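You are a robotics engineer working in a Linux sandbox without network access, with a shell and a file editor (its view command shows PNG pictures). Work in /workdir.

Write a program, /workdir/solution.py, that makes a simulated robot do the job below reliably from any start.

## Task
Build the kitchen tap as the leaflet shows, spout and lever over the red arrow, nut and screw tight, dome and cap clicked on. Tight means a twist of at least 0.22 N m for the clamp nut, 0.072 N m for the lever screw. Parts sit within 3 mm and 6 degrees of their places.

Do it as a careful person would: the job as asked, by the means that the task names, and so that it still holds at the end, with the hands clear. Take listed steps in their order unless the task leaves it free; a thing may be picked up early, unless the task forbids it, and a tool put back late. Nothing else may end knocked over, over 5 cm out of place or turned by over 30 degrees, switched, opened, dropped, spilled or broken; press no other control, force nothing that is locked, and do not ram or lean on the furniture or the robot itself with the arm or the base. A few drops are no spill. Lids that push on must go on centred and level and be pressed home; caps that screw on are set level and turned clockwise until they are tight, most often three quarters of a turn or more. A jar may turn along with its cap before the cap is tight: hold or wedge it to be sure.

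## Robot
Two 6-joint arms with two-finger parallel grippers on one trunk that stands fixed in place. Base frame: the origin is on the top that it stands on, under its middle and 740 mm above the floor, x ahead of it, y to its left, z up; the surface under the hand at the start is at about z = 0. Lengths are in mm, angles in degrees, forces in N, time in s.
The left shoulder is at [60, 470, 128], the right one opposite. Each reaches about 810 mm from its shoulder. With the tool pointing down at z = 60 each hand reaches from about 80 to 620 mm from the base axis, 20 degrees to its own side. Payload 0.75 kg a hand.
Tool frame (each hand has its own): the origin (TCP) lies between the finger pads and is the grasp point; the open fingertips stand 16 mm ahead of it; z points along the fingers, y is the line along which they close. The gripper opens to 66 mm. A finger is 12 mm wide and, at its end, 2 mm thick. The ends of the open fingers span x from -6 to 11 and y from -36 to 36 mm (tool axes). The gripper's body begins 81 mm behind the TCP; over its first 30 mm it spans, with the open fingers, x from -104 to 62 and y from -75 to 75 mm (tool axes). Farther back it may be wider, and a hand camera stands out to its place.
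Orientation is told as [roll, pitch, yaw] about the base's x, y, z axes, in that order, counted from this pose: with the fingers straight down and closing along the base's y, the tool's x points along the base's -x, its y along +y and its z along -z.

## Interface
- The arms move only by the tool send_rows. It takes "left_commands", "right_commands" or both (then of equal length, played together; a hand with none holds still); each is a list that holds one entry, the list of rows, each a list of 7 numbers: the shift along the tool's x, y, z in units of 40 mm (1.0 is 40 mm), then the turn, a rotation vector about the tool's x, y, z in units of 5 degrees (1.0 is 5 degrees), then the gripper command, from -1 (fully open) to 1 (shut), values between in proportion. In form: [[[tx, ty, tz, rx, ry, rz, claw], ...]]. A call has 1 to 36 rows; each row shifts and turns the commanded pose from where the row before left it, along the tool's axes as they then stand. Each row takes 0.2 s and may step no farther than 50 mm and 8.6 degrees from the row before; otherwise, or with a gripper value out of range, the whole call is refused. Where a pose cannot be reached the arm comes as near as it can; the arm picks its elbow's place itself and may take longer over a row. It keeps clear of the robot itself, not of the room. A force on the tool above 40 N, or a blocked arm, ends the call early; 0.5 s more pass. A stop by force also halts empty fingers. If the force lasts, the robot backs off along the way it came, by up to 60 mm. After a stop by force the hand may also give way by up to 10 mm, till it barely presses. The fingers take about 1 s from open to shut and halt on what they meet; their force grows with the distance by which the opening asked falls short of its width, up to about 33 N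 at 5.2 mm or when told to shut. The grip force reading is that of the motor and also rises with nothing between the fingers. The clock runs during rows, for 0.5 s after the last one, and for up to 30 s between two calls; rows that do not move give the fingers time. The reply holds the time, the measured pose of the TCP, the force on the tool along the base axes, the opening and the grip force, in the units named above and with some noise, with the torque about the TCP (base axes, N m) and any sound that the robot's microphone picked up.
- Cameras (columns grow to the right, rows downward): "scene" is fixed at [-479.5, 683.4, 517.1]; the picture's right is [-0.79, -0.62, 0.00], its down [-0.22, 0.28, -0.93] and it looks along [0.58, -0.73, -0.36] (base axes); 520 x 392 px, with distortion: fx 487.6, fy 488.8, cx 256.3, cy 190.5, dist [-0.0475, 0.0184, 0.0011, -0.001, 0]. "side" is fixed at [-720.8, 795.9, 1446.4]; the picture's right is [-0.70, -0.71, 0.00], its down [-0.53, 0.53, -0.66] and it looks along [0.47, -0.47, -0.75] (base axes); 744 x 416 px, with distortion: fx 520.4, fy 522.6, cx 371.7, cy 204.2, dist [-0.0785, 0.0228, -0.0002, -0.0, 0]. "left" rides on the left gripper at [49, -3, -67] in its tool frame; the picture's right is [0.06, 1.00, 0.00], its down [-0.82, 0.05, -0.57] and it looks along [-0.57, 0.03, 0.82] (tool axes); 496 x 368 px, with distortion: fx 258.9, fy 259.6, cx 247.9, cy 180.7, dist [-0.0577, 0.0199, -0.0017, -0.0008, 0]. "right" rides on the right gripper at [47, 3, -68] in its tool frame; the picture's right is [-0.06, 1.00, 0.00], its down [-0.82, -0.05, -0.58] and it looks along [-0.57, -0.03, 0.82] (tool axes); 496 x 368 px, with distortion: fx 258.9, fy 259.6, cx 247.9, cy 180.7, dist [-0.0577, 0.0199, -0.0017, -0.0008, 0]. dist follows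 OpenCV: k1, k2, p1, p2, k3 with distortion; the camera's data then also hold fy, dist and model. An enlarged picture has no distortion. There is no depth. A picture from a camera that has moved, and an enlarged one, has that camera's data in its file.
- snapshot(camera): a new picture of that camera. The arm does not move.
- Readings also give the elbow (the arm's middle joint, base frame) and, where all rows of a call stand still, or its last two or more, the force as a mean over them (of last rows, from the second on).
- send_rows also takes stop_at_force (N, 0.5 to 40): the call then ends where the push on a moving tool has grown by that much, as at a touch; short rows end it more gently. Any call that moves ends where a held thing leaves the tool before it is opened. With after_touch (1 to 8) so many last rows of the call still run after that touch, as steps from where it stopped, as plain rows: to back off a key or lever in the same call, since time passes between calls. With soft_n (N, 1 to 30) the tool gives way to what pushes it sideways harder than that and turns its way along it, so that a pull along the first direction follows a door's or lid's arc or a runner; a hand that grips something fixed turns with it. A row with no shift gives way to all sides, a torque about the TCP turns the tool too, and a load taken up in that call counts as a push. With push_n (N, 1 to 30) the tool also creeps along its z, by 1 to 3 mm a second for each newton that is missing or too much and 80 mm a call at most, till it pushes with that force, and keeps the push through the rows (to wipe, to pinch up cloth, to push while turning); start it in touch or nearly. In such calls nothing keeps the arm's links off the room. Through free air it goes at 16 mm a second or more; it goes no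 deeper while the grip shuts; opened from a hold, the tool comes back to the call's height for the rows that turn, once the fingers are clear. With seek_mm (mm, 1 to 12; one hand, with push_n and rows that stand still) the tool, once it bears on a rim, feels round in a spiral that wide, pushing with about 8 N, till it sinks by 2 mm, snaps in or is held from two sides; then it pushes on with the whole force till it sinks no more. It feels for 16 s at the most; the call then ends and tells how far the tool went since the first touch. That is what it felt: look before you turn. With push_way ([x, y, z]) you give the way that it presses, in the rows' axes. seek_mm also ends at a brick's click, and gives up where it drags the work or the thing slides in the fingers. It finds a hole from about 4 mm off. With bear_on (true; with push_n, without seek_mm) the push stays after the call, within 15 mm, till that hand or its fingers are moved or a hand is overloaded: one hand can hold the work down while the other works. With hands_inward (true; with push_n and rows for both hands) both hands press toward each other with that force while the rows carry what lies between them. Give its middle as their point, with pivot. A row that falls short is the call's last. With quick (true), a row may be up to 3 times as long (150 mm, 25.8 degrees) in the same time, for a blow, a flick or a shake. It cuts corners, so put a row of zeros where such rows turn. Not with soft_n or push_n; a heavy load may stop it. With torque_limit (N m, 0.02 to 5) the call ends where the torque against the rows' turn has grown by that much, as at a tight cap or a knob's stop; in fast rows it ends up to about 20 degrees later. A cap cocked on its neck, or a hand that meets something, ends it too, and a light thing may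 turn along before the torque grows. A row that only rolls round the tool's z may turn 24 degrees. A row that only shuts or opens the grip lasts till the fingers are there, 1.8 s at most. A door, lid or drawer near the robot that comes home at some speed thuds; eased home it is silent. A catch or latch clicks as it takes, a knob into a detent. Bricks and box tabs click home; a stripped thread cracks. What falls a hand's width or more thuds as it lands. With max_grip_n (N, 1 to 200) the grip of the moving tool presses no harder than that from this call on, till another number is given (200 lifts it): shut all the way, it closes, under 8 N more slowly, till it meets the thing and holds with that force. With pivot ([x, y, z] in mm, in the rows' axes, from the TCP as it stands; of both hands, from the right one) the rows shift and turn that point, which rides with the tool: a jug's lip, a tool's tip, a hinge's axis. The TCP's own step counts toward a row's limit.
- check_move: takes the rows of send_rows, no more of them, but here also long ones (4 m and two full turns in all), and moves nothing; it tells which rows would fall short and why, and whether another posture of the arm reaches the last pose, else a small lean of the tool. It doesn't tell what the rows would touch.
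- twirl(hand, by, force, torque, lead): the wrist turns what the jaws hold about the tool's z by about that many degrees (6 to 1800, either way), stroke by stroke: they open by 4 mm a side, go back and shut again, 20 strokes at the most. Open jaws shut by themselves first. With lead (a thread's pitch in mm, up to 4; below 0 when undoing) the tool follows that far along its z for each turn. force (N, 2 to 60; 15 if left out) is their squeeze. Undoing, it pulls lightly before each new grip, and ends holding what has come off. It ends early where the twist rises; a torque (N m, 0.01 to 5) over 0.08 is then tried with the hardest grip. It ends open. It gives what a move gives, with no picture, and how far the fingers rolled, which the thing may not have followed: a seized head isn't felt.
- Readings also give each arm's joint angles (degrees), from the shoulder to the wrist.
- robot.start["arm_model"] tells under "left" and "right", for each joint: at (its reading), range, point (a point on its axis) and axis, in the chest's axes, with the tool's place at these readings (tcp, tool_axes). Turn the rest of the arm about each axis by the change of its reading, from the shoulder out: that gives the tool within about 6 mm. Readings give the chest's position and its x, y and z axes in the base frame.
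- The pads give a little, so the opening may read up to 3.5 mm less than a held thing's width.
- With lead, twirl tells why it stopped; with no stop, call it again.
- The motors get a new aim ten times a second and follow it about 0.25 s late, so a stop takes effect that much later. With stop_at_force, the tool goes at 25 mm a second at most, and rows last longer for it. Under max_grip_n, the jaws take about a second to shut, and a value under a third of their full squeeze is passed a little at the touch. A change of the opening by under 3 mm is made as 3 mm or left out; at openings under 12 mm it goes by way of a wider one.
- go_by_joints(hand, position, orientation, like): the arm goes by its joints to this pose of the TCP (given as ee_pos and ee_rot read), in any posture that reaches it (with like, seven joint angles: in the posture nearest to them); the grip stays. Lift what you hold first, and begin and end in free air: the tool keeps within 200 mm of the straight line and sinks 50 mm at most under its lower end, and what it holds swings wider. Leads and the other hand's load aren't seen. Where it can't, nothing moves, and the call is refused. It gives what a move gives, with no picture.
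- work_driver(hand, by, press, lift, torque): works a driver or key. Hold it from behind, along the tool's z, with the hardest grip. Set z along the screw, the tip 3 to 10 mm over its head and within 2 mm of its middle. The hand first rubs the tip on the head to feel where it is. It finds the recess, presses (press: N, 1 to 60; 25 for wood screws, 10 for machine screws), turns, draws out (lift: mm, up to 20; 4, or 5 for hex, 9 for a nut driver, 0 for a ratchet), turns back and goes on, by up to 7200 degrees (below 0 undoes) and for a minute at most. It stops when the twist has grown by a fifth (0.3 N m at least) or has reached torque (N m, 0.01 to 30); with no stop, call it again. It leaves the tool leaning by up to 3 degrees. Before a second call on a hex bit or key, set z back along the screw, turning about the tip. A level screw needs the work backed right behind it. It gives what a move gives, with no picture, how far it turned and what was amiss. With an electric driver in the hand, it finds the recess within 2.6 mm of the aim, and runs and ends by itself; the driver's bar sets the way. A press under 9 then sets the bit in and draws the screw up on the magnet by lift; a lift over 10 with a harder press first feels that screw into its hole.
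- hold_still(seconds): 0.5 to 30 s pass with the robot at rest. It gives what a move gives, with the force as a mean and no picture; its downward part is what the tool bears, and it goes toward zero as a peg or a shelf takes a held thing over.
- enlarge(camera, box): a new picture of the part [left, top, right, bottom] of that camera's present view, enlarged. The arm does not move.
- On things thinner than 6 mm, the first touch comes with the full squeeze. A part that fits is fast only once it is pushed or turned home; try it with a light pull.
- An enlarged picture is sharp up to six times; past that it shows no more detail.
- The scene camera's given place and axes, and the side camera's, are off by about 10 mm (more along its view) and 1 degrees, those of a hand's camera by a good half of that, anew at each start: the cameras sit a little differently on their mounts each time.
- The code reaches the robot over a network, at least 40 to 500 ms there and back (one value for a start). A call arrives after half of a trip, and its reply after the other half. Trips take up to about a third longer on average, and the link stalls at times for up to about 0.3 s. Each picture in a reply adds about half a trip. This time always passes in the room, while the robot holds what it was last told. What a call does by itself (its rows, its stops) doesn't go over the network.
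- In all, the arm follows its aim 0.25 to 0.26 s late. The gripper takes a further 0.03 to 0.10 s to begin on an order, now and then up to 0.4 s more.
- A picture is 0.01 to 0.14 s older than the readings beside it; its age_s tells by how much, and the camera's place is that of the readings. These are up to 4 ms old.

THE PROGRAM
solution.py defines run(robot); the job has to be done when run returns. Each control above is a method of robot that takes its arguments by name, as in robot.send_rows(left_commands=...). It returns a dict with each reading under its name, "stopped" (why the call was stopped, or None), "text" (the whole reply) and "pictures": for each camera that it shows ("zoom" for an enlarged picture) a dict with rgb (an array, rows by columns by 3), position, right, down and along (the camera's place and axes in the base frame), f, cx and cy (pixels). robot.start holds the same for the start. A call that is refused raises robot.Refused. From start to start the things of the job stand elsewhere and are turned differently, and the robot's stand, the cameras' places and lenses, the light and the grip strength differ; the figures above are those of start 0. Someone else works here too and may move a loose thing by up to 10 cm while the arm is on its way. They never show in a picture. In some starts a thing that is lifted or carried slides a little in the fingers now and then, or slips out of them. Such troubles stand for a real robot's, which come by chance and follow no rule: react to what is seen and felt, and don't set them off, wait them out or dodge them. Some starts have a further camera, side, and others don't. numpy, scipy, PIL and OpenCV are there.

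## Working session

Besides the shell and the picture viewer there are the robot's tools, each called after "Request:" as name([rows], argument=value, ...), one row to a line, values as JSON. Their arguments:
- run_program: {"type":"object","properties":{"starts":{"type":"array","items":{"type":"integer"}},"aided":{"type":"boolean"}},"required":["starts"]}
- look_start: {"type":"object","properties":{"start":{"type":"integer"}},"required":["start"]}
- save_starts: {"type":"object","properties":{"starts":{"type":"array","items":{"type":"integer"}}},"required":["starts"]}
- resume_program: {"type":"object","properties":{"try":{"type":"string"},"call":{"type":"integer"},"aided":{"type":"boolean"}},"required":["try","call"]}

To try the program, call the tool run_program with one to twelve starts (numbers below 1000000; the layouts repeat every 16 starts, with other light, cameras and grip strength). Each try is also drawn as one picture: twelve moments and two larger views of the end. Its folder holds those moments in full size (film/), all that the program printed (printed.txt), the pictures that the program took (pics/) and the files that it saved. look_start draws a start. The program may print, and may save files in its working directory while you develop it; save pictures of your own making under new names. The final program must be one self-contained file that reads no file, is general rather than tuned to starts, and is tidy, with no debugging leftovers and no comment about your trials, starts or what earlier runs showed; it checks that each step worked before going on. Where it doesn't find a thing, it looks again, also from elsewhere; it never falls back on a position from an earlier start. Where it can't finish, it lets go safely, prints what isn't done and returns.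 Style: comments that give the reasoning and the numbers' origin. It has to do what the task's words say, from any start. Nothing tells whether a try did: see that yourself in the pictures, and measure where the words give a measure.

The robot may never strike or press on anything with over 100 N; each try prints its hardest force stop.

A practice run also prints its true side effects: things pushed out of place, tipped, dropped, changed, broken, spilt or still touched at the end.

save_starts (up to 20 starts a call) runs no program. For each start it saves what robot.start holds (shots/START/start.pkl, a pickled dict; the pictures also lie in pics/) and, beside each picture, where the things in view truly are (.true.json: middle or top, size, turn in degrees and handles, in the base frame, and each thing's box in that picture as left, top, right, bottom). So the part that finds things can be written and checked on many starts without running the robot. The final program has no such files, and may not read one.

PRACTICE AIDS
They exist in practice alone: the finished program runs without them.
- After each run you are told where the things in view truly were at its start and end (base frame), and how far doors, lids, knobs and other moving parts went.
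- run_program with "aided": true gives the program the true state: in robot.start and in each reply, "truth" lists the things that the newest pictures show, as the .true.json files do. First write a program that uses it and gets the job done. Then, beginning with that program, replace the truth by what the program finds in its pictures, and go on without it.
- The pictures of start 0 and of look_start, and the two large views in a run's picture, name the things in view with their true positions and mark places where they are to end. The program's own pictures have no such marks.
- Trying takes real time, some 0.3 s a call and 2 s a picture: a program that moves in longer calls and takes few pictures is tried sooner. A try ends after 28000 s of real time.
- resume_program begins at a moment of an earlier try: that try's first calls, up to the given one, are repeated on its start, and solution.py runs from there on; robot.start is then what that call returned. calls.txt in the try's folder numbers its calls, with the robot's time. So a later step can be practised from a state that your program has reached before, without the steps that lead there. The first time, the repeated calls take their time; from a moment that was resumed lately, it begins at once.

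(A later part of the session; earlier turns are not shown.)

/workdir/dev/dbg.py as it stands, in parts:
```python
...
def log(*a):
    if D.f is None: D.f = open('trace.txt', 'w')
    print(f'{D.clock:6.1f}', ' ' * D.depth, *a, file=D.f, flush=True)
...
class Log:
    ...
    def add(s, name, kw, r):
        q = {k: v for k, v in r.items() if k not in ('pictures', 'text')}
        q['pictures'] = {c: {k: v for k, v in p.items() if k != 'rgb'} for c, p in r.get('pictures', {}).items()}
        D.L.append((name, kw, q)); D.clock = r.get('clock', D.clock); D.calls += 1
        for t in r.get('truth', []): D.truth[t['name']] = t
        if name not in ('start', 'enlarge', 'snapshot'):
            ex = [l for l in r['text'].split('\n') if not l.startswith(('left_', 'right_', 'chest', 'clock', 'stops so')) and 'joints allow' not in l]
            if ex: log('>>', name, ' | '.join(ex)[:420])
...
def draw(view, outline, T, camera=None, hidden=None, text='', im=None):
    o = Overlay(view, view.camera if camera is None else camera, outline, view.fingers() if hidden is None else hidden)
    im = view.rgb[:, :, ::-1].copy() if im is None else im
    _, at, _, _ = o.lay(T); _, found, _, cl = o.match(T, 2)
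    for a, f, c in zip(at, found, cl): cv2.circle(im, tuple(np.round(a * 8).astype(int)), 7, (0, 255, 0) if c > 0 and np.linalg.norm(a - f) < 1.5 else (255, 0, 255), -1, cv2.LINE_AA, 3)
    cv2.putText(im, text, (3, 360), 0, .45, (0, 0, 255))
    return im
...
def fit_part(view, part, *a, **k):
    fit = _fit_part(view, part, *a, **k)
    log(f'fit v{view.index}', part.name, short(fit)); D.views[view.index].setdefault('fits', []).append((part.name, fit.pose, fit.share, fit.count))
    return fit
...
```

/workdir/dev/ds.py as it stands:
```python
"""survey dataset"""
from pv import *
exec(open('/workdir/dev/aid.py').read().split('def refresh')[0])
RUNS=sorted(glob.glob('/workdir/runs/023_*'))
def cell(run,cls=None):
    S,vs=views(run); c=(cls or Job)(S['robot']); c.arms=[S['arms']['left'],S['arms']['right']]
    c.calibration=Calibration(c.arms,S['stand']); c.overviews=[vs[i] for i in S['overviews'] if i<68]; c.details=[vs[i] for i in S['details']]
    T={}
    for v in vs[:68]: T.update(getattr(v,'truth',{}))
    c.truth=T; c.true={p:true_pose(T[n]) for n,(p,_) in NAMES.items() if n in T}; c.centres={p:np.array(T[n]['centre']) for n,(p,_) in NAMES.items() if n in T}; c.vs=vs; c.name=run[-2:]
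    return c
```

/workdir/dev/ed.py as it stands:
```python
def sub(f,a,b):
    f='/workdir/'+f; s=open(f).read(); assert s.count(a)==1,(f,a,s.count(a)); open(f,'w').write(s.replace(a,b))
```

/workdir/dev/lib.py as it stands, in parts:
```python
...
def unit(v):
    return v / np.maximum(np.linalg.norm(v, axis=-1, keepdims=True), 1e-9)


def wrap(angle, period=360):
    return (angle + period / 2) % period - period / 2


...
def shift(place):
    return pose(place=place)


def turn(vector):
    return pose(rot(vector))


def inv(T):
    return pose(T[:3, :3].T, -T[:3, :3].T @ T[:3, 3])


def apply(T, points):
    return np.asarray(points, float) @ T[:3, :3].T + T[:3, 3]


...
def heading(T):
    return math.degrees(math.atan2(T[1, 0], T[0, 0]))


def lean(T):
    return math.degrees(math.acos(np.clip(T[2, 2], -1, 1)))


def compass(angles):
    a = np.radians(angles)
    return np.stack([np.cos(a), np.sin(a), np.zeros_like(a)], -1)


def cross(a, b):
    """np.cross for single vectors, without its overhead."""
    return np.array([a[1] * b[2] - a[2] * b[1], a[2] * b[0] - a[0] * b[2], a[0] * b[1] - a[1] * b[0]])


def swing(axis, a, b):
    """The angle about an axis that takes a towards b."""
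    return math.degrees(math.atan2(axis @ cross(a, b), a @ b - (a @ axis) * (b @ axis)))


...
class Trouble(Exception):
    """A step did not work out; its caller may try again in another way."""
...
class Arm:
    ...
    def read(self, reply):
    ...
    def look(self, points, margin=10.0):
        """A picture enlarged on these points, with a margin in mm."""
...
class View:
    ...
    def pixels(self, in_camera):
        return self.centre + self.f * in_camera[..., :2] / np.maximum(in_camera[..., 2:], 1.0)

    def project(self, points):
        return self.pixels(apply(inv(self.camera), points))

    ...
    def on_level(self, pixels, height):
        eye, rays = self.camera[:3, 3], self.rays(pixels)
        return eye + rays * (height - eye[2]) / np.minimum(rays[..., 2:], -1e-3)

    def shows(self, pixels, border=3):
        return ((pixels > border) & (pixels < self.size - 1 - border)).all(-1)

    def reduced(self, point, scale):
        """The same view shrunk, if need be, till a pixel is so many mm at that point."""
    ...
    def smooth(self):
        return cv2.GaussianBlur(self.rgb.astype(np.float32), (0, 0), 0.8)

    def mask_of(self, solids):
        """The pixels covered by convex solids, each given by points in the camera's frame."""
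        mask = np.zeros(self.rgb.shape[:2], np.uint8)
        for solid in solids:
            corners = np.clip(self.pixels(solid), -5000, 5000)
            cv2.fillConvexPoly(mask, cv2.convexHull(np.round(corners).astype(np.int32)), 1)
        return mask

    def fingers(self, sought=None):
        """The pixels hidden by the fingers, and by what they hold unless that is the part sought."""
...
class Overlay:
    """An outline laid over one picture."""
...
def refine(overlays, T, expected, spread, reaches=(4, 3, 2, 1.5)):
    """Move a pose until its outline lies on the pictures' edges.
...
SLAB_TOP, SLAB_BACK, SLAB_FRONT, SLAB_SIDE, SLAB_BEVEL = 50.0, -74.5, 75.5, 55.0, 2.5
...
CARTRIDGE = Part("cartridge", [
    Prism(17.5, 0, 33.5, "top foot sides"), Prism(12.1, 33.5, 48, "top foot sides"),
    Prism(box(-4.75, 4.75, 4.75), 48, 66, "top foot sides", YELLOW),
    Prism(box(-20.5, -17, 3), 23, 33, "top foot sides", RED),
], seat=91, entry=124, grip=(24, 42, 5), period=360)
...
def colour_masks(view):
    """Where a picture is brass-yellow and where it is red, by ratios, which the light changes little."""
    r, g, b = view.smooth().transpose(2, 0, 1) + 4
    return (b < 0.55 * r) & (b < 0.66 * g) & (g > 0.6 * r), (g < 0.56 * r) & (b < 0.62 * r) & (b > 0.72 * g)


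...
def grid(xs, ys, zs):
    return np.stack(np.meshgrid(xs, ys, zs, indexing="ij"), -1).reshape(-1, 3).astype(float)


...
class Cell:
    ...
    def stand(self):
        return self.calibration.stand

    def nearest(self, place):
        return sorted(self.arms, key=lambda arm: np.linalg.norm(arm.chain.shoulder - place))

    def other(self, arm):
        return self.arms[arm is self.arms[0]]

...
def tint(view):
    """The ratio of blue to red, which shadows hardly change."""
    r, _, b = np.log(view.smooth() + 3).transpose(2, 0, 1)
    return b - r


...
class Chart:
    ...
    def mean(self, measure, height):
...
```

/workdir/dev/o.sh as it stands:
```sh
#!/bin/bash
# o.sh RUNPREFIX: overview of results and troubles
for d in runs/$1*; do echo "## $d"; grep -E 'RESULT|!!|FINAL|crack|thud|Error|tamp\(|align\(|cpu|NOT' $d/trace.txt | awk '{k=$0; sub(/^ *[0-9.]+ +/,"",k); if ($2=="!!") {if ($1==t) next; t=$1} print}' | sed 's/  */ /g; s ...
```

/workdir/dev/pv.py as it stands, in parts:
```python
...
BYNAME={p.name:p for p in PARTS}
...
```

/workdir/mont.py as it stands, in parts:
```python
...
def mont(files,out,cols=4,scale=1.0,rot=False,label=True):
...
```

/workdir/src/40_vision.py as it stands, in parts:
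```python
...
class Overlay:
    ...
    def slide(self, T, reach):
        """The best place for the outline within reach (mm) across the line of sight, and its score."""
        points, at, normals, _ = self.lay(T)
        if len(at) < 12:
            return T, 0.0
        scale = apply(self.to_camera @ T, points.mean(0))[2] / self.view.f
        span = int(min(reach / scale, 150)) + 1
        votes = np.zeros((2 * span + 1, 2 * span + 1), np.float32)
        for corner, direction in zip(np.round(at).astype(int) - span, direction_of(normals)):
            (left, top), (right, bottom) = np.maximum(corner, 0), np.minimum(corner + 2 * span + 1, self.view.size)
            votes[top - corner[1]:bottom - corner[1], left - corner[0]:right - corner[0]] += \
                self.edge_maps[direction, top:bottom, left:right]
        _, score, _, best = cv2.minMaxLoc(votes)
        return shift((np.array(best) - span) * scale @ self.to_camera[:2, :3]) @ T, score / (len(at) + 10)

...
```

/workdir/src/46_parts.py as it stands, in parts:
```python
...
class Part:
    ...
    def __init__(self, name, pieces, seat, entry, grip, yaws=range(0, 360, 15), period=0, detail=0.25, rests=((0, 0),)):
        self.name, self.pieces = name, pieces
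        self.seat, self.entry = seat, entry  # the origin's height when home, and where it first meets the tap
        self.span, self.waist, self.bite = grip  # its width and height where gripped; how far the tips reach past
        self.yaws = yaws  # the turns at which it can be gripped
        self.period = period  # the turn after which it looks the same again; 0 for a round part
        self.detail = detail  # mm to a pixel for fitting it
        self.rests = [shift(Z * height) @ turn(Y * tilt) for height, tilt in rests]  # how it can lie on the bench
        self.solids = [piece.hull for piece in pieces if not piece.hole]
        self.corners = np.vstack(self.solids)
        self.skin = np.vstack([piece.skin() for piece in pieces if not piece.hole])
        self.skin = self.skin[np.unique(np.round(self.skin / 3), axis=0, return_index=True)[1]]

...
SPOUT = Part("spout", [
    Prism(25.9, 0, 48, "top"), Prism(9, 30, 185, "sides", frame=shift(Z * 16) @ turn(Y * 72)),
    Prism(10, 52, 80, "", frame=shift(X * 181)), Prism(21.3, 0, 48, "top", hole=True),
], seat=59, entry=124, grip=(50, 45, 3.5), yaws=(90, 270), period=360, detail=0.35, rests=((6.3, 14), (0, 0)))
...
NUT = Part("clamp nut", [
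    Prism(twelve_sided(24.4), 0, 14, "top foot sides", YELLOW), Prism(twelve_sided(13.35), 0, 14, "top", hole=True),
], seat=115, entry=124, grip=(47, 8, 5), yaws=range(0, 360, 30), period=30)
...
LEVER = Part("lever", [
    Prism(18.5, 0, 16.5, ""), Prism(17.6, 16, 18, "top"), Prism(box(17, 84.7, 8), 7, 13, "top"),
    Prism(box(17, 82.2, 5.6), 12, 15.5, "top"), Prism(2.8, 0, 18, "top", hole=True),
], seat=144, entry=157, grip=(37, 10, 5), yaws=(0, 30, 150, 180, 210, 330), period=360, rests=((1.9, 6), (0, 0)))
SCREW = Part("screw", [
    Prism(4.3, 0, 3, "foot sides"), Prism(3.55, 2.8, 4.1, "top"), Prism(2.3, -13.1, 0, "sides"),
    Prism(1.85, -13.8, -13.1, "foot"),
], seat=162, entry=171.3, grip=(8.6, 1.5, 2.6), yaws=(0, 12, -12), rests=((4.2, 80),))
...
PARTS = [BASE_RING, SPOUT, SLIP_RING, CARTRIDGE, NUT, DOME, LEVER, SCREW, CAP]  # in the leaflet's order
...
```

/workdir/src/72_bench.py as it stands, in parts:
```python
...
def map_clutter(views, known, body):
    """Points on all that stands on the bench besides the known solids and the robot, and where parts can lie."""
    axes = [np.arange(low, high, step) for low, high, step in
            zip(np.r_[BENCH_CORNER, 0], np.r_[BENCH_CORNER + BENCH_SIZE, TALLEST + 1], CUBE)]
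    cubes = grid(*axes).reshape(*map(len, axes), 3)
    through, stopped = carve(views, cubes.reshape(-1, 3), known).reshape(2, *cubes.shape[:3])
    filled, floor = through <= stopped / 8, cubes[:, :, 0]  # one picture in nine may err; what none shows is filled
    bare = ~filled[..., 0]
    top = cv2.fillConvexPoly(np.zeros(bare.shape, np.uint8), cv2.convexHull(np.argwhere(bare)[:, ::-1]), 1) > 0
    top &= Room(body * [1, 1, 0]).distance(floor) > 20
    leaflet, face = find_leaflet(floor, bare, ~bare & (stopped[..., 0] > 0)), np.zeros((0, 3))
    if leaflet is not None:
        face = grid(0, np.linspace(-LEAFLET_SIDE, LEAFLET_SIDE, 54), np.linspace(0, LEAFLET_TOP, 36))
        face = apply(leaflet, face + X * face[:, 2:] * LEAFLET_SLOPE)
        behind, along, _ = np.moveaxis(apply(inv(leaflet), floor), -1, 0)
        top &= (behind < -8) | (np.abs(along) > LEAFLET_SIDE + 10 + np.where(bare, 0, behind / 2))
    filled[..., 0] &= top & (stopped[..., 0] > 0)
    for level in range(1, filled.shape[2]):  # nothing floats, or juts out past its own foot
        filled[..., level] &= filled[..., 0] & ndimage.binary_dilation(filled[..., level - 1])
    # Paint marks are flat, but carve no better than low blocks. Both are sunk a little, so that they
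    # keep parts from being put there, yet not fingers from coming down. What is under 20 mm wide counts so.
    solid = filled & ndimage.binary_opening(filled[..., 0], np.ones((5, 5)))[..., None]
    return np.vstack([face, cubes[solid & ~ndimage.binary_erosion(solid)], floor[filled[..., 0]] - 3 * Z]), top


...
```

View /workdir/v/a.png

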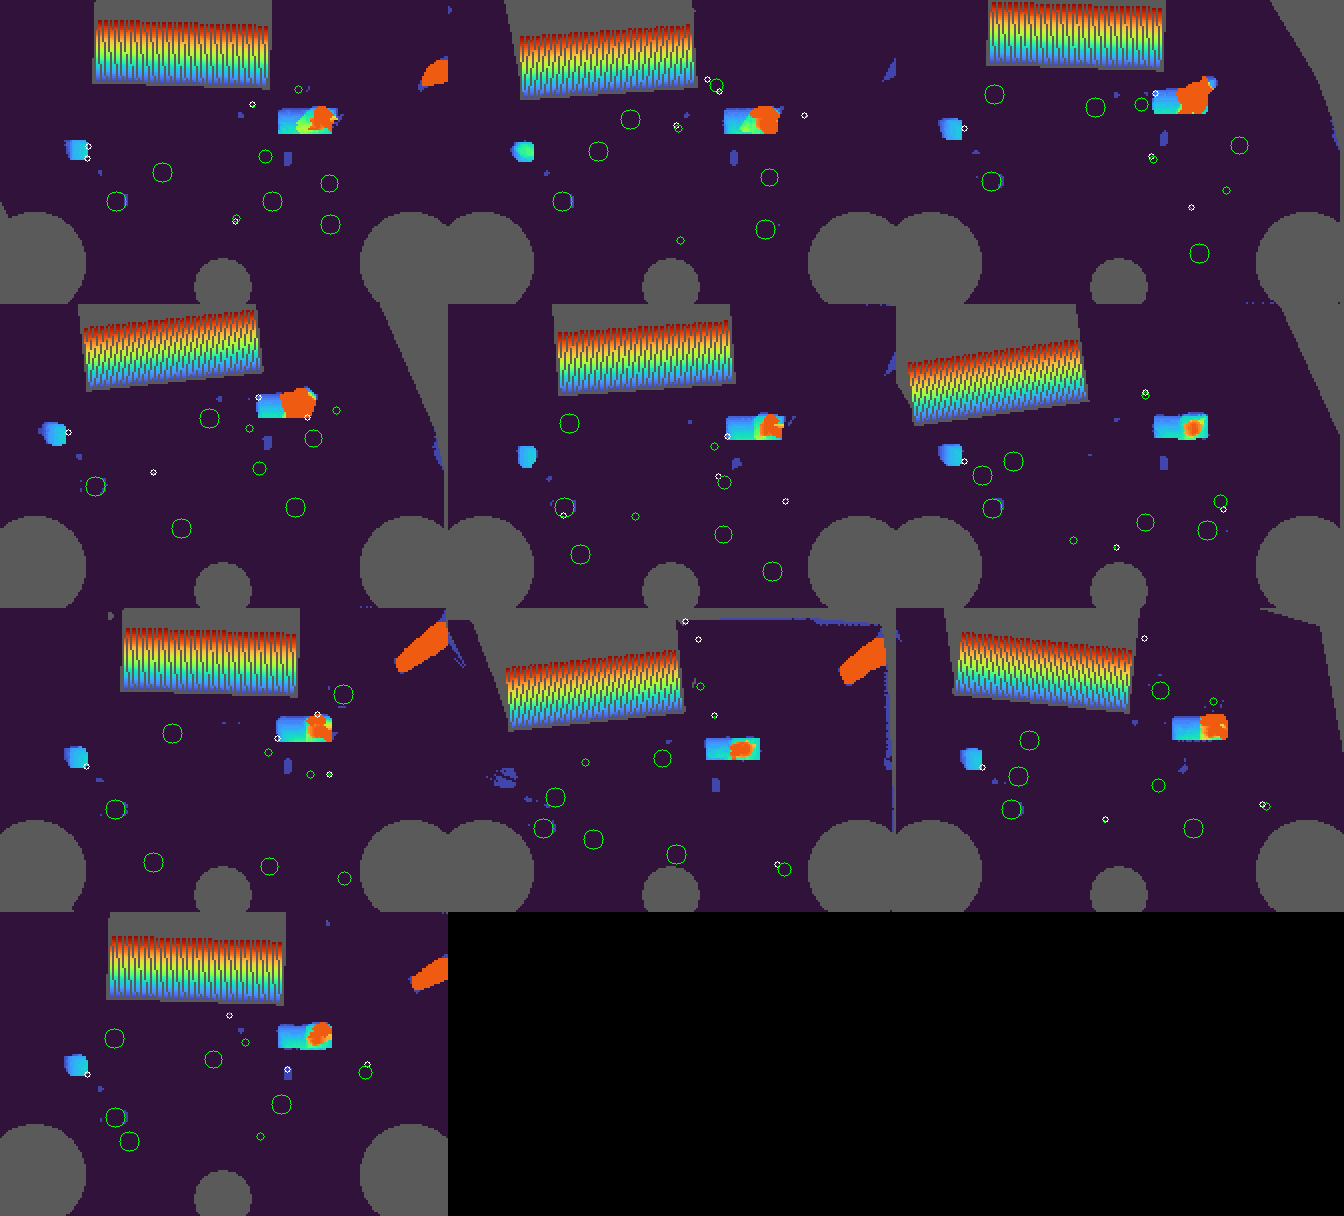

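```bash
cd /workdir && export OMP_NUM_THREADS=1; cat > src/75_survey.py <<'E'


# ---------------------------------------------------------------- finding the parts

LYING = [0.7, 0.7, 10, 10, 10, 1.5]  # how far a part on the bench may be from a guess: degrees, then mm
LEANING = [5, 5, 10, 10, 10, 3]


def same_way(part, T, like):
    """Of the poses in which the part looks the same as in T, the one turned most like the other."""
    angle = swing(T[:3, 2], T[:3, 0], like[:3, 0])
    return T @ turn(Z * (angle - (wrap(angle, part.period) if part.period else 0)))


def over(place, part, T):
    """A pose shifted level till the part's mark is over a place."""
    return shift((place - apply(T, part.mark)) * [1, 1, 0]) @ T


def fit_screw(view, guesses, reach):
    """A lying screw's edges mirror the bench, but its thread and facets stand out as a patch of fine detail."""
    view = view.reduced(guesses[0][:3, 3], SCREW.detail)
    overlay = Overlay(view, view.camera, SCREW.outline, view.fingers())
    span, shown = int(reach / SCREW.detail), 1 - overlay.hidden
    detail = cv2.GaussianBlur(((overlay.image - cv2.GaussianBlur(overlay.image, (0, 0), 1.2)) ** 2).sum(-1), (0, 0), 1)
    detail = np.pad(detail / (detail + 36 * max(0.1, np.median(detail))), span)
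    likeness, best = 0, guesses[0]
    for T in guesses:
        drawn = view.mask_of([apply(overlay.to_camera @ T, solid) for solid in SCREW.solids])
        apart = cv2.distanceTransform(1 - drawn, cv2.DIST_L2, 3)
        core, ground = (apart < 1.5) * shown, (np.abs(apart - 6) < 4) * shown
        if core.sum() > 400:  # a third of it
            x, y, w, h = cv2.boundingRect(core | ground)
            pattern = (core / core.sum() - ground / ground.sum())[y:y + h, x:x + w].astype(np.float32)
            votes = cv2.matchTemplate(detail[y:y + h + 2 * span, x:x + w + 2 * span], pattern, cv2.TM_CCORR)
            _, score, _, at = cv2.minMaxLoc(votes)
            if score > likeness:
                mark = apply(T, SCREW.mark)
                likeness, best = score, over(view.on_level(view.project(mark) + at - span, mark[2]), SCREW, T)
    fit = refine([overlay], best, best, [0.7, 0.7, 4, 0.5, 0.5, 0.5], (3, 2, 1.5))
    return fit._replace(share=min(1.4 * likeness, fit.share + 0.2))  # scaled to match the other parts' shares


def fit_lying(view, part, guesses, reach):
    if part is SCREW:
        return fit_screw(view, guesses, reach)
    fit = fit_part(view, part, guesses, reach, LYING)
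    if fit.share < 0.7:  # it may lean on something
        tilts = [(turn(compass(way) * angle), Z * part.span * angle / 115) for angle in (8, 16) for way in range(0, 360, 30)]
        guesses = [over(apply(fit.pose, part.mark), part, shift(rise + guesses[0][:3, 3]) @ tilt @ turn(Z * yaw))
                   for tilt, rise in tilts for yaw in (range(0, part.period or 1, 8))]
        leaning = fit_part(view, part, guesses, reach + 8, LEANING)
        if leaning.share > max(0.7, fit.share + 0.2):
            return leaning
    return fit


def identify(view, place, parts):
    """Which of these parts lies at a place, and how. The rings are much alike, so the best match counts."""
    fits = {}
    for part in parts:
        yaws = range(0, 360, 6) if part in (SPOUT, LEVER, SCREW) else range(0, part.period or 1, 10)
        guesses = [over(place, part, shift(place) @ turn(Z * yaw) @ rest) for rest in part.rests for yaw in yaws]
        fits[part] = fit_lying(view, part, guesses, 10)
    return max(fits.items(), key=lambda item: item[1].share * (item[1].count > 25))


class Survey(Cell):

    def __init__(self, robot):
        super().__init__(robot)
        self.bench_top = None  # where on the bench a part can lie

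    @property
    def fitter(self):
        """Only the nearer arm reaches the top of the tap with its fingers upright."""
        return self.nearest(self.stand[:3, 3])[0]

    def on_tap(self, part):
        T = self.places.get(part)
        return T is not None and np.linalg.norm((T - self.stand)[:2, 3]) < 5 and T[2, 3] > SLAB_TOP - 3

    def relook(self, arm, part):
        """Fit a part afresh from where the arm is."""
        T = self.places[part]
        view = arm.look(apply(T, part.corners), 10)
        guesses = [shift(Z * rise) @ T @ turn(Z * yaw) for yaw in ((0, 10, 20) if part is NUT else (0,))
                   for rise in ((0,) if part is SCREW else (0, -3, 3))]  # a screw is too small to show its distance
        fit = fit_part(view, part, guesses, 10, LYING)
        if fit.share < 0.45:
            self.last_seen[part] = self.places.pop(part)[:3, 3]
            raise Trouble(f"the {part.name} is not where it was")
        self.places[part] = same_way(part, fit.pose, T)
E
python3 - <<'E'
import sys; sys.path.insert(0,'/workdir/dev')
from ed import sub
sub('src/46_parts.py',"        self.solids = [","        self.mark = Z * (-5 if rests[0][1] > 45 else pieces[0].high)  # what it is sought by: its top, or its middle\n        self.solids = [")
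sub('src/72_bench.py',"    filled[..., 0] &= top & (stopped[..., 0] > 0)\n","    filled[..., 0] &= top & ndimage.binary_closing(~bare & (stopped[..., 0] > 0), iterations=3)  # also under a part\n")
E
cat > dev/t13.py <<'E'
from ds import *
import time
tab={}
_fl=lib.fit_lying
def fl(view,part,*a):
    f=_fl(view,part,*a); cur[part]=f; return f
lib.fit_lying=fl
for run in RUNS[int(sys.argv[1])::2]:
    c=cell(run); seen=set()
    for v in c.vs:
        for n,T,s,k in getattr(v,'fits',[])[:1]:
            p=BYNAME[n]
            if v.part is None and T[2,3]<25 and p not in seen and (s>.45 or c.name in('43','45')):
                seen.add(p); cur={}; t=time.time(); who,f=identify(v,apply(T,p.mark)*[1,1,0]+[2,-2,0],PARTS); o=max((q for q in PARTS if q is not p),key=lambda q:cur[q].share)
                print(c.name,v.index,p.name,f'{cur[p].share:.2f} n{cur[p].count} (was {s:.2f}) l{lean(cur[p].pose):.0f} dh{wrap(heading(cur[p].pose)-heading(T),p.period or (360 if p is SCREW else 1)):.0f} next {o.name} {cur[o].share:.2f} l{lean(cur[o].pose):.0f} {time.time()-t:.0f}s','' if who is p else 'WRONG',flush=True)
E
python3 build.py dbg.py aid.py tr.py x2.py; timeout 100 python3 dev/t13.py 1 | head -20
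```

```text
23 85 base ring 0.93 n141 (was 0.91) l0 dh-0 next slip ring 0.32 l0 16s 
23 94 spout 0.97 n97 (was 0.92) l0 dh-70 next dome 0.37 l0 15s 
23 100 slip ring 0.96 n108 (was 0.97) l0 dh-0 next base ring 0.48 l0 17s 
23 106 cartridge 0.78 n162 (was 0.80) l0 dh0 next cap 0.38 l0 9s 
23 112 clamp nut 0.95 n116 (was 0.95) l0 dh0 next cap 0.29 l0 15s 
23 121 dome 0.68 n98 (was 0.90) l0 dh-0 next slip ring 0.48 l0 17s 
```

```bash
cd /workdir && export OMP_NUM_THREADS=1; python3 - <<'E'
import sys; sys.path.insert(0,'/workdir/dev')
from ed import sub
sub('src/40_vision.py',"@ T, score / (len(at) + 10)","@ T, score - len(at) / 4")
sub('src/40_vision.py',"            return T, 0.0\n","            return T, -np.inf\n")
s=open('src/75_survey.py').read(); a=s.index('def fit_lying'); b=s.index('class Survey')
s=s[:a]+'''def fit_lying(view, part, guesses):
    if part is SCREW:
        return fit_screw(view, guesses, 10)
    fit = fit_part(view, part, guesses, 10, LYING)
    return max([fit] + [fit_part(view, part, [shift(Z * rise) @ fit.pose], 5, LYING) for rise in (-3, 3)], key=worth)


def fit_leaning(view, part, place):
    """The pose of a part that has one side up on something."""
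    tilts = [shift(Z * part.span * angle / 115) @ turn(compass(way) * angle) for angle in (8, 16) for way in range(0, 360, 30)]
    fit = fit_part(view, part, [over(place, part, shift(place) @ tilt) for tilt in tilts], 15, LEANING)
    return fit_part(view, part, [fit.pose @ turn(Z * yaw) for yaw in range(0, part.period or 1, 6)], 3, LEANING)


def identify(view, place, parts):
    """Which of these parts lies at a place, and how, or None. The rings are much alike, so the best match counts."""
    fits = []
    for part in parts:
        yaws = range(0, 360, 6) if part in (SPOUT, LEVER, SCREW) else range(0, part.period or 1, 10)
        guesses = [over(place, part, shift(place) @ turn(Z * yaw) @ rest) for rest in part.rests for yaw in yaws]
        fits.append((part, fit_lying(view, part, guesses)))
    if max(fit.share for _, fit in fits) < 0.7:
        fits += [(part, fit) for part in parts if part is not SCREW and (fit := fit_leaning(view, part, place)).share > 0.7]
    part, fit = max(fits, key=lambda item: item[1].share * (item[1].count > 25))
    return (part, fit.pose) if fit.share > 0.55 and fit.count > 25 else None


'''+s[b:]
open('src/75_survey.py','w').write(s)
sub('dev/t13.py',"who,f=identify(v,apply(T,p.mark)*[1,1,0]+[2,-2,0],PARTS);","who,f=identify(v,apply(T,p.mark)*[1,1,0]+[2,-2,0],PARTS) or (0,0);")
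sub('dev/t13.py',"lib.fit_lying=fl","lib.fit_lying=fl\n_fe=lib.fit_leaning\ndef fe(view,part,*a):\n    f=_fe(view,part,*a); cur[part]=max(cur[part],f,key=lambda f:f.share); return f\nlib.fit_leaning=fe")
E
python3 build.py dbg.py aid.py tr.py x2.py; (timeout 550 python3 dev/t13.py 0 > /tmp/o0 & timeout 550 python3 dev/t13.py 1 >/tmp/o1; wait); cat /tmp/o0 /tmp/o1 | sort -k3,3 -k1,1 | awk '{$2=""; print}' | sed 's/ ring//g; s/ l0//g; s/ dh-\?0//; s/clamp //g' | paste - - 
```

```text
19  base 0.96 n146 (was 0.97) next dome 0.51 3s	23  base 0.93 n141 (was 0.91) next slip 0.52 3s
33  base 0.98 n149 (was 0.98) next slip 0.52 3s	34  base 0.96 n146 (was 0.98) next dome 0.49 3s
36  base 0.99 n151 (was 1.00) next slip 0.50 3s	41  base 0.97 n147 (was 0.98) next dome 0.48 3s
42  base 0.99 n150 (was 0.98) next slip 0.52 3s	43  base 0.96 n146 (was 0.97) next slip 0.51 3s
45  base 0.97 n148 (was 0.96) next slip 0.49 3s	46  base 0.97 n148 (was 0.97) next dome 0.42 3s
19  cap 0.91 n48 (was 0.91) next screw 0.29 l80 2s	23  cap 0.95 n52 (was 0.94) next spout 0.23 l14 2s
33  cap 0.95 n52 (was 0.95) next screw 0.38 l80 3s	34  cap 0.80 n43 (was 0.77) next lever 0.22 2s
36  cap 0.96 n53 (was 0.93) next screw 0.31 l80 2s	41  cap 0.94 n45 (was 0.98) next screw 0.27 l80 3s
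42  cap 0.95 n52 (was 0.95) next screw 0.20 l80 2s	46  cap 0.95 n52 (was 0.94) next nut 0.22 3s
19  cartridge 0.85 n148 (was 0.77) dh90 next slip 0.40 3s	23  cartridge 0.80 n165 (was 0.80) next cap 0.44 3s
33  cartridge 0.84 n166 (was 0.84) dh-2 next cap 0.36 3s	34  cartridge 0.78 n155 (was 0.79) next cap 0.40 3s
36  cartridge 0.83 n168 (was 0.84) next screw 0.41 l80 3s	41  cartridge 0.78 n151 (was 0.78) next cap 0.45 3s
42  cartridge 0.80 n156 (was 0.80) next cap 0.43 3s	45  cartridge 0.84 n169 (was 0.84) l1 next screw 0.38 l80 3s
46  cartridge 0.86 n172 (was 0.85) next lever 0.44 l6 3s	19  nut 0.93 n113 (was 0.93) next slip 0.33 3s
23  nut 0.95 n116 (was 0.95) next slip 0.34 3s	33  nut 0.93 n113 (was 0.91) next screw 0.38 l80 3s
34  nut 1.00 n114 (was 1.00) next screw 0.31 l80 3s	36  nut 0.94 n115 (was 0.94) next screw 0.38 l80 3s
41  nut 0.95 n116 (was 0.95) next screw 0.35 l80 3s	42  nut 0.90 n110 (was 0.90) next slip 0.28 3s
45  nut 0.99 n105 (was 0.99) next screw 0.36 l80 3s	46  nut 1.00 n96 (was 1.00) next screw 0.36 l80 3s
19  dome 0.90 n129 (was 0.89) next slip 0.52 3s	23  dome 0.92 n132 (was 0.90) next slip 0.48 3s
33  dome 0.83 n120 (was 0.82) next slip 0.49 3s	34  dome 0.81 n116 (was 0.80) next slip 0.47 3s
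36  dome 0.86 n124 (was 0.86) next slip 0.51 3s	41  dome 0.88 n126 (was 0.85) next slip 0.54 3s
42  dome 0.88 n127 (was 0.90) next slip 0.53 3s	45  dome 0.85 n122 (was 0.85) next slip 0.47 3s
46  dome 0.97 n140 (was 0.92) next slip 0.56 3s	19  lever 0.75 n52 (was 0.81) l2 dh-6 next screw 0.44 l80 7s
23  lever 0.71 n82 (was 0.81) l1 dh1 next slip 0.39 3s	33  lever 0.86 n79 (was 0.85) l6 next cartridge 0.36 l10 6s
34  lever 0.83 n70 (was 0.82) l6 next cap 0.29 3s	36  lever 0.86 n134 (was 0.87) next slip 0.40 3s
41  lever 0.90 n140 (was 0.90) l7 next screw 0.35 l80 3s	42  lever 0.72 n111 (was 0.68) l6 next screw 0.48 l80 3s
45  lever 0.90 n65 (was 0.90) next slip 0.44 3s	46  lever 0.87 n135 (was 0.87) l7 next screw 0.43 l80 3s
19  screw 0.78 n50 (was 0.64) l80 dh4 next spout 0.32 l14 2s	23  screw 0.87 n63 (was 0.85) l80 dh-4 next cap 0.20 3s
33  screw 0.87 n58 (was 0.71) l80 dh1 next lever 0.25 3s	34  screw 0.88 n59 (was 0.63) l80 next lever 0.22 2s
36  screw 0.81 n54 (was 0.62) l80 dh-3 next cap 0.26 2s	41  screw 0.76 n44 (was 0.59) l80 dh1 next lever 0.19 l6 2s
42  screw 0.83 n56 (was 0.66) l80 dh2 next lever 0.22 4s	45  screw 0.61 n66 (was 0.46) l80 next spout 0.30 l9 5s
46  screw 0.76 n35 (was 0.63) l80 dh1 next lever 0.46 l6 2s	19  slip 0.99 n95 (was 0.99) next base 0.50 3s
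23  slip 0.96 n108 (was 0.97) next base 0.48 3s	33  slip 0.83 n98 (was 0.89) next base 0.61 3s
34  slip 0.88 n104 (was 0.93) l1 next base 0.61 3s	36  slip 0.88 n105 (was 0.92) next base 0.61 3s
41  slip 0.91 n105 (was 0.92) l1 next base 0.55 4s	42  slip 0.91 n103 (was 0.92) l1 next base 0.63 3s
45  slip 0.86 n100 (was 0.92) l1 next base 0.55 3s	46  slip 0.92 n107 (was 0.92) l1 next base 0.57 3s
19  spout 0.98 n102 (was 0.97) l14 dh23 next screw 0.43 l80 7s	23  spout 0.94 n123 (was 0.92) l1 next base 0.39 4s
33  spout 0.86 n115 (was 0.83) l14 dh1 next screw 0.44 l80 3s	34  spout 0.81 n103 (was 0.88) l14 dh8 next lever 0.41 3s
36  spout 0.89 n115 (was 0.89) l14 next lever 0.41 3s	41  spout 0.93 n117 (was 0.93) l14 next lever 0.37 3s
42  spout 1.00 n100 (was 0.89) l14 dh86 next lever 0.41 l20 6s	43  spout 0.50 n53 (was 0.26) l14 dh-39 next slip 0.40 l14 7s WRONG
45  spout 0.85 n113 (was 0.85) l14 dh-2 next slip 0.41 3s	46  spout 0.88 n112 (was 0.93) l14 dh2 next lever 0.41 3s
```

```bash
cd /workdir && export OMP_NUM_THREADS=1; cat > dev/t14.py <<'E'
from ds import *
ims=[]
for run in RUNS:
    c=cell(run); off=shift(np.r_[(c.stand[:2,3]-np.round((c.stand[:2,3]-[30,10])/50)*50-[30,10]),0]); line=c.name
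    for p in [BYNAME[n] for n in sys.argv[1:]]:
        T=off@c.true[p]; line+=' | '+p.name
        def vis(v):
            u=v.project(apply(T,p.skin)); s=v.shows(u); i=u[s].astype(int); return (v.fingers()[i[:,1],i[:,0]]==0).sum()/len(u)
        for v in sorted(c.details,key=vis)[::-1][:3]:
            if vis(v)<.8: continue
            place=apply(T,p.mark)*[1,1,0]; r=identify(v,place,[p])
            if r is None: line+=' none'; ims.append(draw(v,p.outline,T,text=c.name)); continue
            P=r[1]; f=fit_part(v,p,[P],1,LYING); o=max(fit_part(v,p,[P@turn(Z*a)],1,LYING).count for a in (90,180,270)); dh=wrap(heading(P)-heading(T))
            line+=f' ({dh:.0f} {f.share:.2f} +{f.count-o})'
            if abs(dh)>3 and p is not CARTRIDGE or abs(dh)>20: ims.append(draw(v,p.outline,P,text=c.name))
    print(line,flush=True)
if ims: mont(ims[:9],f'v/{sys.argv[1]}.png',3,.9)
E
python3 dev/t14.py spout >/tmp/o0 & python3 dev/t14.py lever cartridge > /tmp/o1; wait; cat /tmp/o0 /tmp/o1
```

```text
19 | spout (1 0.93 +39) (-1 0.93 +35)
23 | spout (0 0.84 +27) (-0 0.87 +22)
33 | spout (-1 0.96 +40)
34 | spout (5 0.73 +11)
36 | spout
41 | spout (-4 0.79 +14) (2 0.87 +22)
42 | spout
43 | spout (-3 0.88 +27)
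45 | spout (4 0.80 +17) (-1 0.84 +28)
46 | spout (1 0.92 +38) (1 0.99 +46)
19 | lever (-1 0.74 +34) (-1 0.69 +42) (-1 0.73 +34) | cartridge (-1 0.94 +14) (-0 0.92 +-7)
23 | lever (-1 0.79 +24) | cartridge (2 0.90 +18) (1 0.90 +12) (7 0.81 +-8)
33 | lever (-0 0.73 +58) (-2 0.73 +19) | cartridge (-2 0.92 +9) (1 0.94 +17) (-0 0.93 +29)
34 | lever (-0 0.67 +45) (-2 0.57 +26) (0 0.65 +42) | cartridge (-1 0.87 +13)
36 | lever (2 0.73 +48) (0 0.80 +62) (0 0.73 +45) | cartridge (0 0.99 +12) (2 0.84 +20)
41 | lever (-1 0.69 +36) (0 0.66 +39) (0 0.81 +74) | cartridge (1 0.92 +10) (-1 0.96 +21)
42 | lever | cartridge (-1 0.89 +12) (1 0.88 +-4) (2 0.90 +19)
43 | lever (1 0.66 +44) | cartridge (-2 0.90 +14) (-2 0.91 +18) (-0 0.93 +29)
45 | lever (0 0.63 +29) (-0 0.73 +43) (-0 0.75 +41) | cartridge (1 0.87 +20)
46 | lever (1 0.75 +55) (0 0.86 +68) | cartridge (-0 0.86 +11) (-2 0.94 +14)
```

View /workdir/v/spout.png

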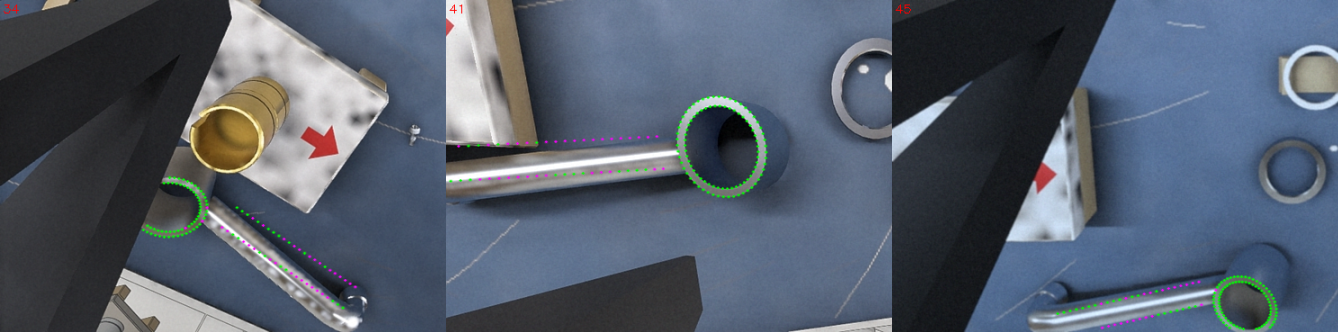

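```bash
cd /workdir && export OMP_NUM_THREADS=1; python3 - <<'E'
import sys; sys.path.insert(0,'/workdir/dev')
from ed import sub
sub('src/75_survey.py','''def fit_lying(view, part, guesses):
    if part is SCREW:
        return fit_screw(view, guesses, 10)
''','''def stripes(view, poses):
    """How plainly the spout's tube shows at each pose: its flanks mirror the bench, its back does not."""
    tints, offsets, scores = np.where(view.fingers(SPOUT), np.nan, tint(view)), np.arange(-12, 13), []
    for T in poses:
        tube = inv(view.camera) @ T @ SPOUT.pieces[1].frame
        spine = apply(tube, grid(0, 0, np.arange(50, 180, 4)))
        at = view.pixels(spine[:, None] + unit(np.cross(tube[:3, 2], spine))[:, None] * offsets[:, None])
        across = cv2.remap(tints, at.astype(np.float32), None, cv2.INTER_LINEAR, borderValue=np.nan)
        scores.append(abs(np.nansum(across @ np.cos(offsets * 2 * np.pi / 25))) / 8 / len(spine))
    return np.array(scores)


def aimed(view, T):
    """The spout's pose, turned onto the stripe of its tube; the outline alone may settle on a highlight."""
    poses = [over(apply(T, SPOUT.mark), SPOUT, turn(Z * yaw) @ T) for yaw in np.arange(-15, 15.1, 0.5)]
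    scores = stripes(view, poses)
    return poses[scores.argmax()] if scores.max() > 0.06 else None


def with_heading(view, part, T):
    """The pose, if the picture also shows which way the part points, or else None."""
    if part is SPOUT:
        return aimed(view, T)
    if part is CARTRIDGE:
        key = view.mask_of([apply(inv(view.camera) @ T, part.solids[-1])])
        return T if (key * colour_masks(view)[1]).sum() > 0.3 * key.sum() else None
    if part is LEVER:
        counts = [fit_part(view, part, [T @ turn(Z * yaw)], 1, LYING).count for yaw in (0, 120, 240)]
        return T if counts[0] > max(counts[1:]) + 18 else None
    return T


def fit_lying(view, part, guesses):
    if part is SCREW:
        return fit_screw(view, guesses, 10)
    if part is SPOUT:
        guesses = [guesses[k] for k in np.argsort(-stripes(view, guesses))[:6]]
''')
sub('src/75_survey.py',"range(0, 360, 6) if part in","range(0, 360, 5) if part in")
s=open('dev/t14.py').read()
s=s.replace("P=r[1]; f=","P=r[1]; W=with_heading(v,p,P); P=P if W is None else W; line+=' ?'*(W is None)+(f' {stripes(v,[P])[0]:.2f}' if p is SPOUT else ''); f=").replace("vis(v)<.8","vis(v)<.5").replace("[:3]:","[:4]:").replace(" +{f.count-o}","")
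open('dev/t14.py','w').write(s)
E
python3 build.py dbg.py aid.py tr.py x2.py; python3 dev/t14.py spout >/tmp/o0 & python3 dev/t14.py cartridge > /tmp/o1; wait; cat /tmp/o0 /tmp/o1;  bash dev/o.sh 023 | grep -E ' lever \[|FINAL' | cut -c1-120
```

```text
19 | spout 0.26 (1 0.93) 0.21 (-1 0.94) ? 0.00 (93 0.99) 0.11 (-1 0.96)
23 | spout 0.24 (-2 0.83) 0.20 (1 0.87) 0.11 (2 0.83) 0.12 (-3 0.89)
33 | spout 0.21 (-0 0.95) ? 0.04 (2 0.99) 0.21 (0 1.00)
34 | spout 0.26 (-3 0.85) 0.09 (-0 0.94)
36 | spout ? 0.00 (-141 1.00) 0.07 (-9 0.78) 0.17 (-6 0.49) 0.13 (-4 0.90)
41 | spout 0.16 (2 0.74) 0.20 (4 0.85) 0.13 (2 0.94) 0.23 (1 0.79)
42 | spout 0.16 (3 0.88) 0.18 (-0 0.92) 0.15 (5 0.86)
43 | spout 0.16 (-3 0.80) 0.12 (8 0.43)
45 | spout 0.17 (3 0.80) 0.31 (3 0.78) ? 0.05 (1 0.96)
46 | spout 0.33 (3 0.86) 0.33 (4 0.76) 0.07 (-5 0.83) 0.12 (0 0.96)
19 | cartridge (-1 0.94) ? (-0 0.92)
23 | cartridge ? (2 0.90) ? (1 0.90) ? (7 0.81) ? (0 0.87)
33 | cartridge ? (-2 0.92) ? (1 0.94) (-0 0.93)
34 | cartridge ? (-1 0.87) ? (-94 0.88)
36 | cartridge ? (0 0.99) ? (2 0.84) ? (-1 1.00)
41 | cartridge (1 0.92) (-1 0.96)
42 | cartridge (-1 0.89) ? (1 0.88) (2 0.90)
43 | cartridge (-2 0.90) (-2 0.91) (-0 0.93) ? (-88 0.88)
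45 | cartridge (1 0.87) (1 0.96)
46 | cartridge ? (-0 0.86) (-2 0.94) ? (-5 0.85) (-0 0.93)
 953.6 lever [0. 0.7 -0.6] h-0.9 l3.9 ([280, 44, 151], 89, 4, [138, 164]) 
1600.9 FINAL [([279, 94, 101], 91, 2, [54, 147]), ([281, 44, 153], 88, 0, [144, 162]), ([280, 10, 157], -92, 0, [148, 16
1061.3 lever [-1.1 0.4 -0.3] h-0.6 l3.6 ([280, 43, 151], 90, 4, [138, 164]) 
2184.7 FINAL [([280, 94, 101], 90, 2, [54, 147]), ([278, 43, 153], 92, 0, [144, 162]), ([280, 10, 157], -63, 0, [148, 16
 867.6 lever [-0.8 -0.2 -0.2] h-0.6 l3.5 ([331, 93, 151], 89, 4, [138, 164]) 
1391.1 FINAL [([331, 144, 101], 89, 2, [54, 147]), ([332, 94, 153], 87, 0, [144, 162]), ([330, 60, 157], 138, 0, [148, 1
 841.2 lever [-0.6 -0.2 0.5] h1.5 l3.6 ([329, 94, 151], 91, 4, [138, 164]) 
1913.3 FINAL [([328, 144, 101], 91, 2, [54, 147]), ([327, 93, 153], 94, 0, [144, 162]), ([330, 60, 157], 8, 0, [148, 166
 972.8 lever [0.1 0.1 0.] h-1.4 l3.9 ([280, 44, 151], 90, 4, [138, 164]) 
2347.3 FINAL [([279, 94, 101], 90, 2, [54, 147]), ([281, 44, 153], 88, 0, [144, 162]), ([280, 10, 157], 13, 0, [148, 166
 717.9 lever [-0.3 0.1 0.2] h-2.7 l4.5 ([282, 94, 151], 87, 4, [138, 164]) 
1205.7 FINAL [([281, 144, 101], 89, 2, [54, 147]), ([282, 94, 153], 87, 0, [144, 162]), ([280, 60, 157], -9, 0, [148, 16
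 919.3 lever [-0.2 -0.7 -0.3] h-3.2 l4.4 ([281, 44, 151], 87, 4, [138, 164]) 
 943.8 lever [1.5 -0.9 0.9] h-2.8 l3.9 ([282, 44, 151], 87, 4, [138, 164]) 
2004.0 FINAL [([270, 93, 101], 97, 2, [55, 147]), ([282, 44, 153], 87, 0, [144, 162]), ([280, 10, 157], -9, 0, [148, 166
1092.2 lever [-0.6 -0.1 -0.4] h-0.8 l4.0 ([281, 44, 151], 89, 4, [138, 164]) 
 734.7 lever [0.8 -0.2 1.] h-0.6 l4.2 ([280, 44, 151], 89, 4, [138, 164]) 
1788.7 FINAL [([280, 94, 101], 90, 2, [54, 147]), ([281, 44, 153], 88, 0, [144, 162]), ([280, 10, 157], -40, 0, [148, 16
```

```bash
cd /workdir && export OMP_NUM_THREADS=1; python3 - <<'E'
import sys; sys.path.insert(0,'/workdir/dev')
from ds import *
for run in RUNS:
    c=cell(run); off=shift(np.r_[(c.stand[:2,3]-np.round((c.stand[:2,3]-[30,10])/50)*50-[30,10]),0]); line=c.name; T=off@c.true[CARTRIDGE]
    for v in c.details:
        u=v.project(apply(T,Z*40))
        if v.shows(u,20) and not v.fingers()[int(u[1]),int(u[0])]:
            P=fit_part(v,CARTRIDGE,[T],8,LYING).pose; r,g,b=np.log(v.smooth()+3).transpose(2,0,1)
            line+=' '+str(np.round([(r-g)[v.mask_of([apply(inv(v.camera)@P@turn(Z*a),CARTRIDGE.solids[-1])])>0].mean() for a in (0,90,180,270)],2))
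    print(line)
E
```

```text
19 [  nan  0.02 -0.25 -0.27] [ 0.61  0.02 -0.26 -0.29]
23 [-0.11 -0.11 -0.24 -0.33] [ 0.12 -0.23 -0.32 -0.18] [ 0.41 -0.53 -0.18  0.11]
33 [ 0.63 -0.3  -0.07 -0.22] [ 0.25 -0.39 -0.24 -0.11] [ 0.44  0.   -0.19 -0.4 ]
34 [ 0.39 -0.25 -0.29 -0.25] [-0.   -0.26 -0.58 -0.01]
36 [ 0.35 -0.21 -0.09  0.2 ] [ 0.41 -0.11 -0.09 -0.09]
41 [ 0.61 -0.2  -0.21 -0.27] [ 0.48 -0.39 -0.16 -0.03]
42 [ 0.56 -0.32 -0.21 -0.02] [ 0.14 -0.24 -0.51 -0.23] [ 0.49 -0.04 -0.21 -0.37]
43 [ 0.04 -0.41 -0.15  0.08] [ 0.75 -0.22  0.04 -0.27] [ 0.8  -0.27  0.01 -0.34] [ 0.4  -0.03 -0.17 -0.42]
45 [ 0.75 -0.2  -0.07 -0.29] [ 0.68 -0.39 -0.13  0.01]
46 [ 0.45  0.14 -0.15 -0.44] [ 0.38 -0.1  -0.1  -0.1 ]<stdin>:9: RuntimeWarning: Mean of empty slice.
numpy/_core/_methods.py:144: RuntimeWarning: invalid value encountered in divide
  ret = ret.dtype.type(ret / rcount)
```

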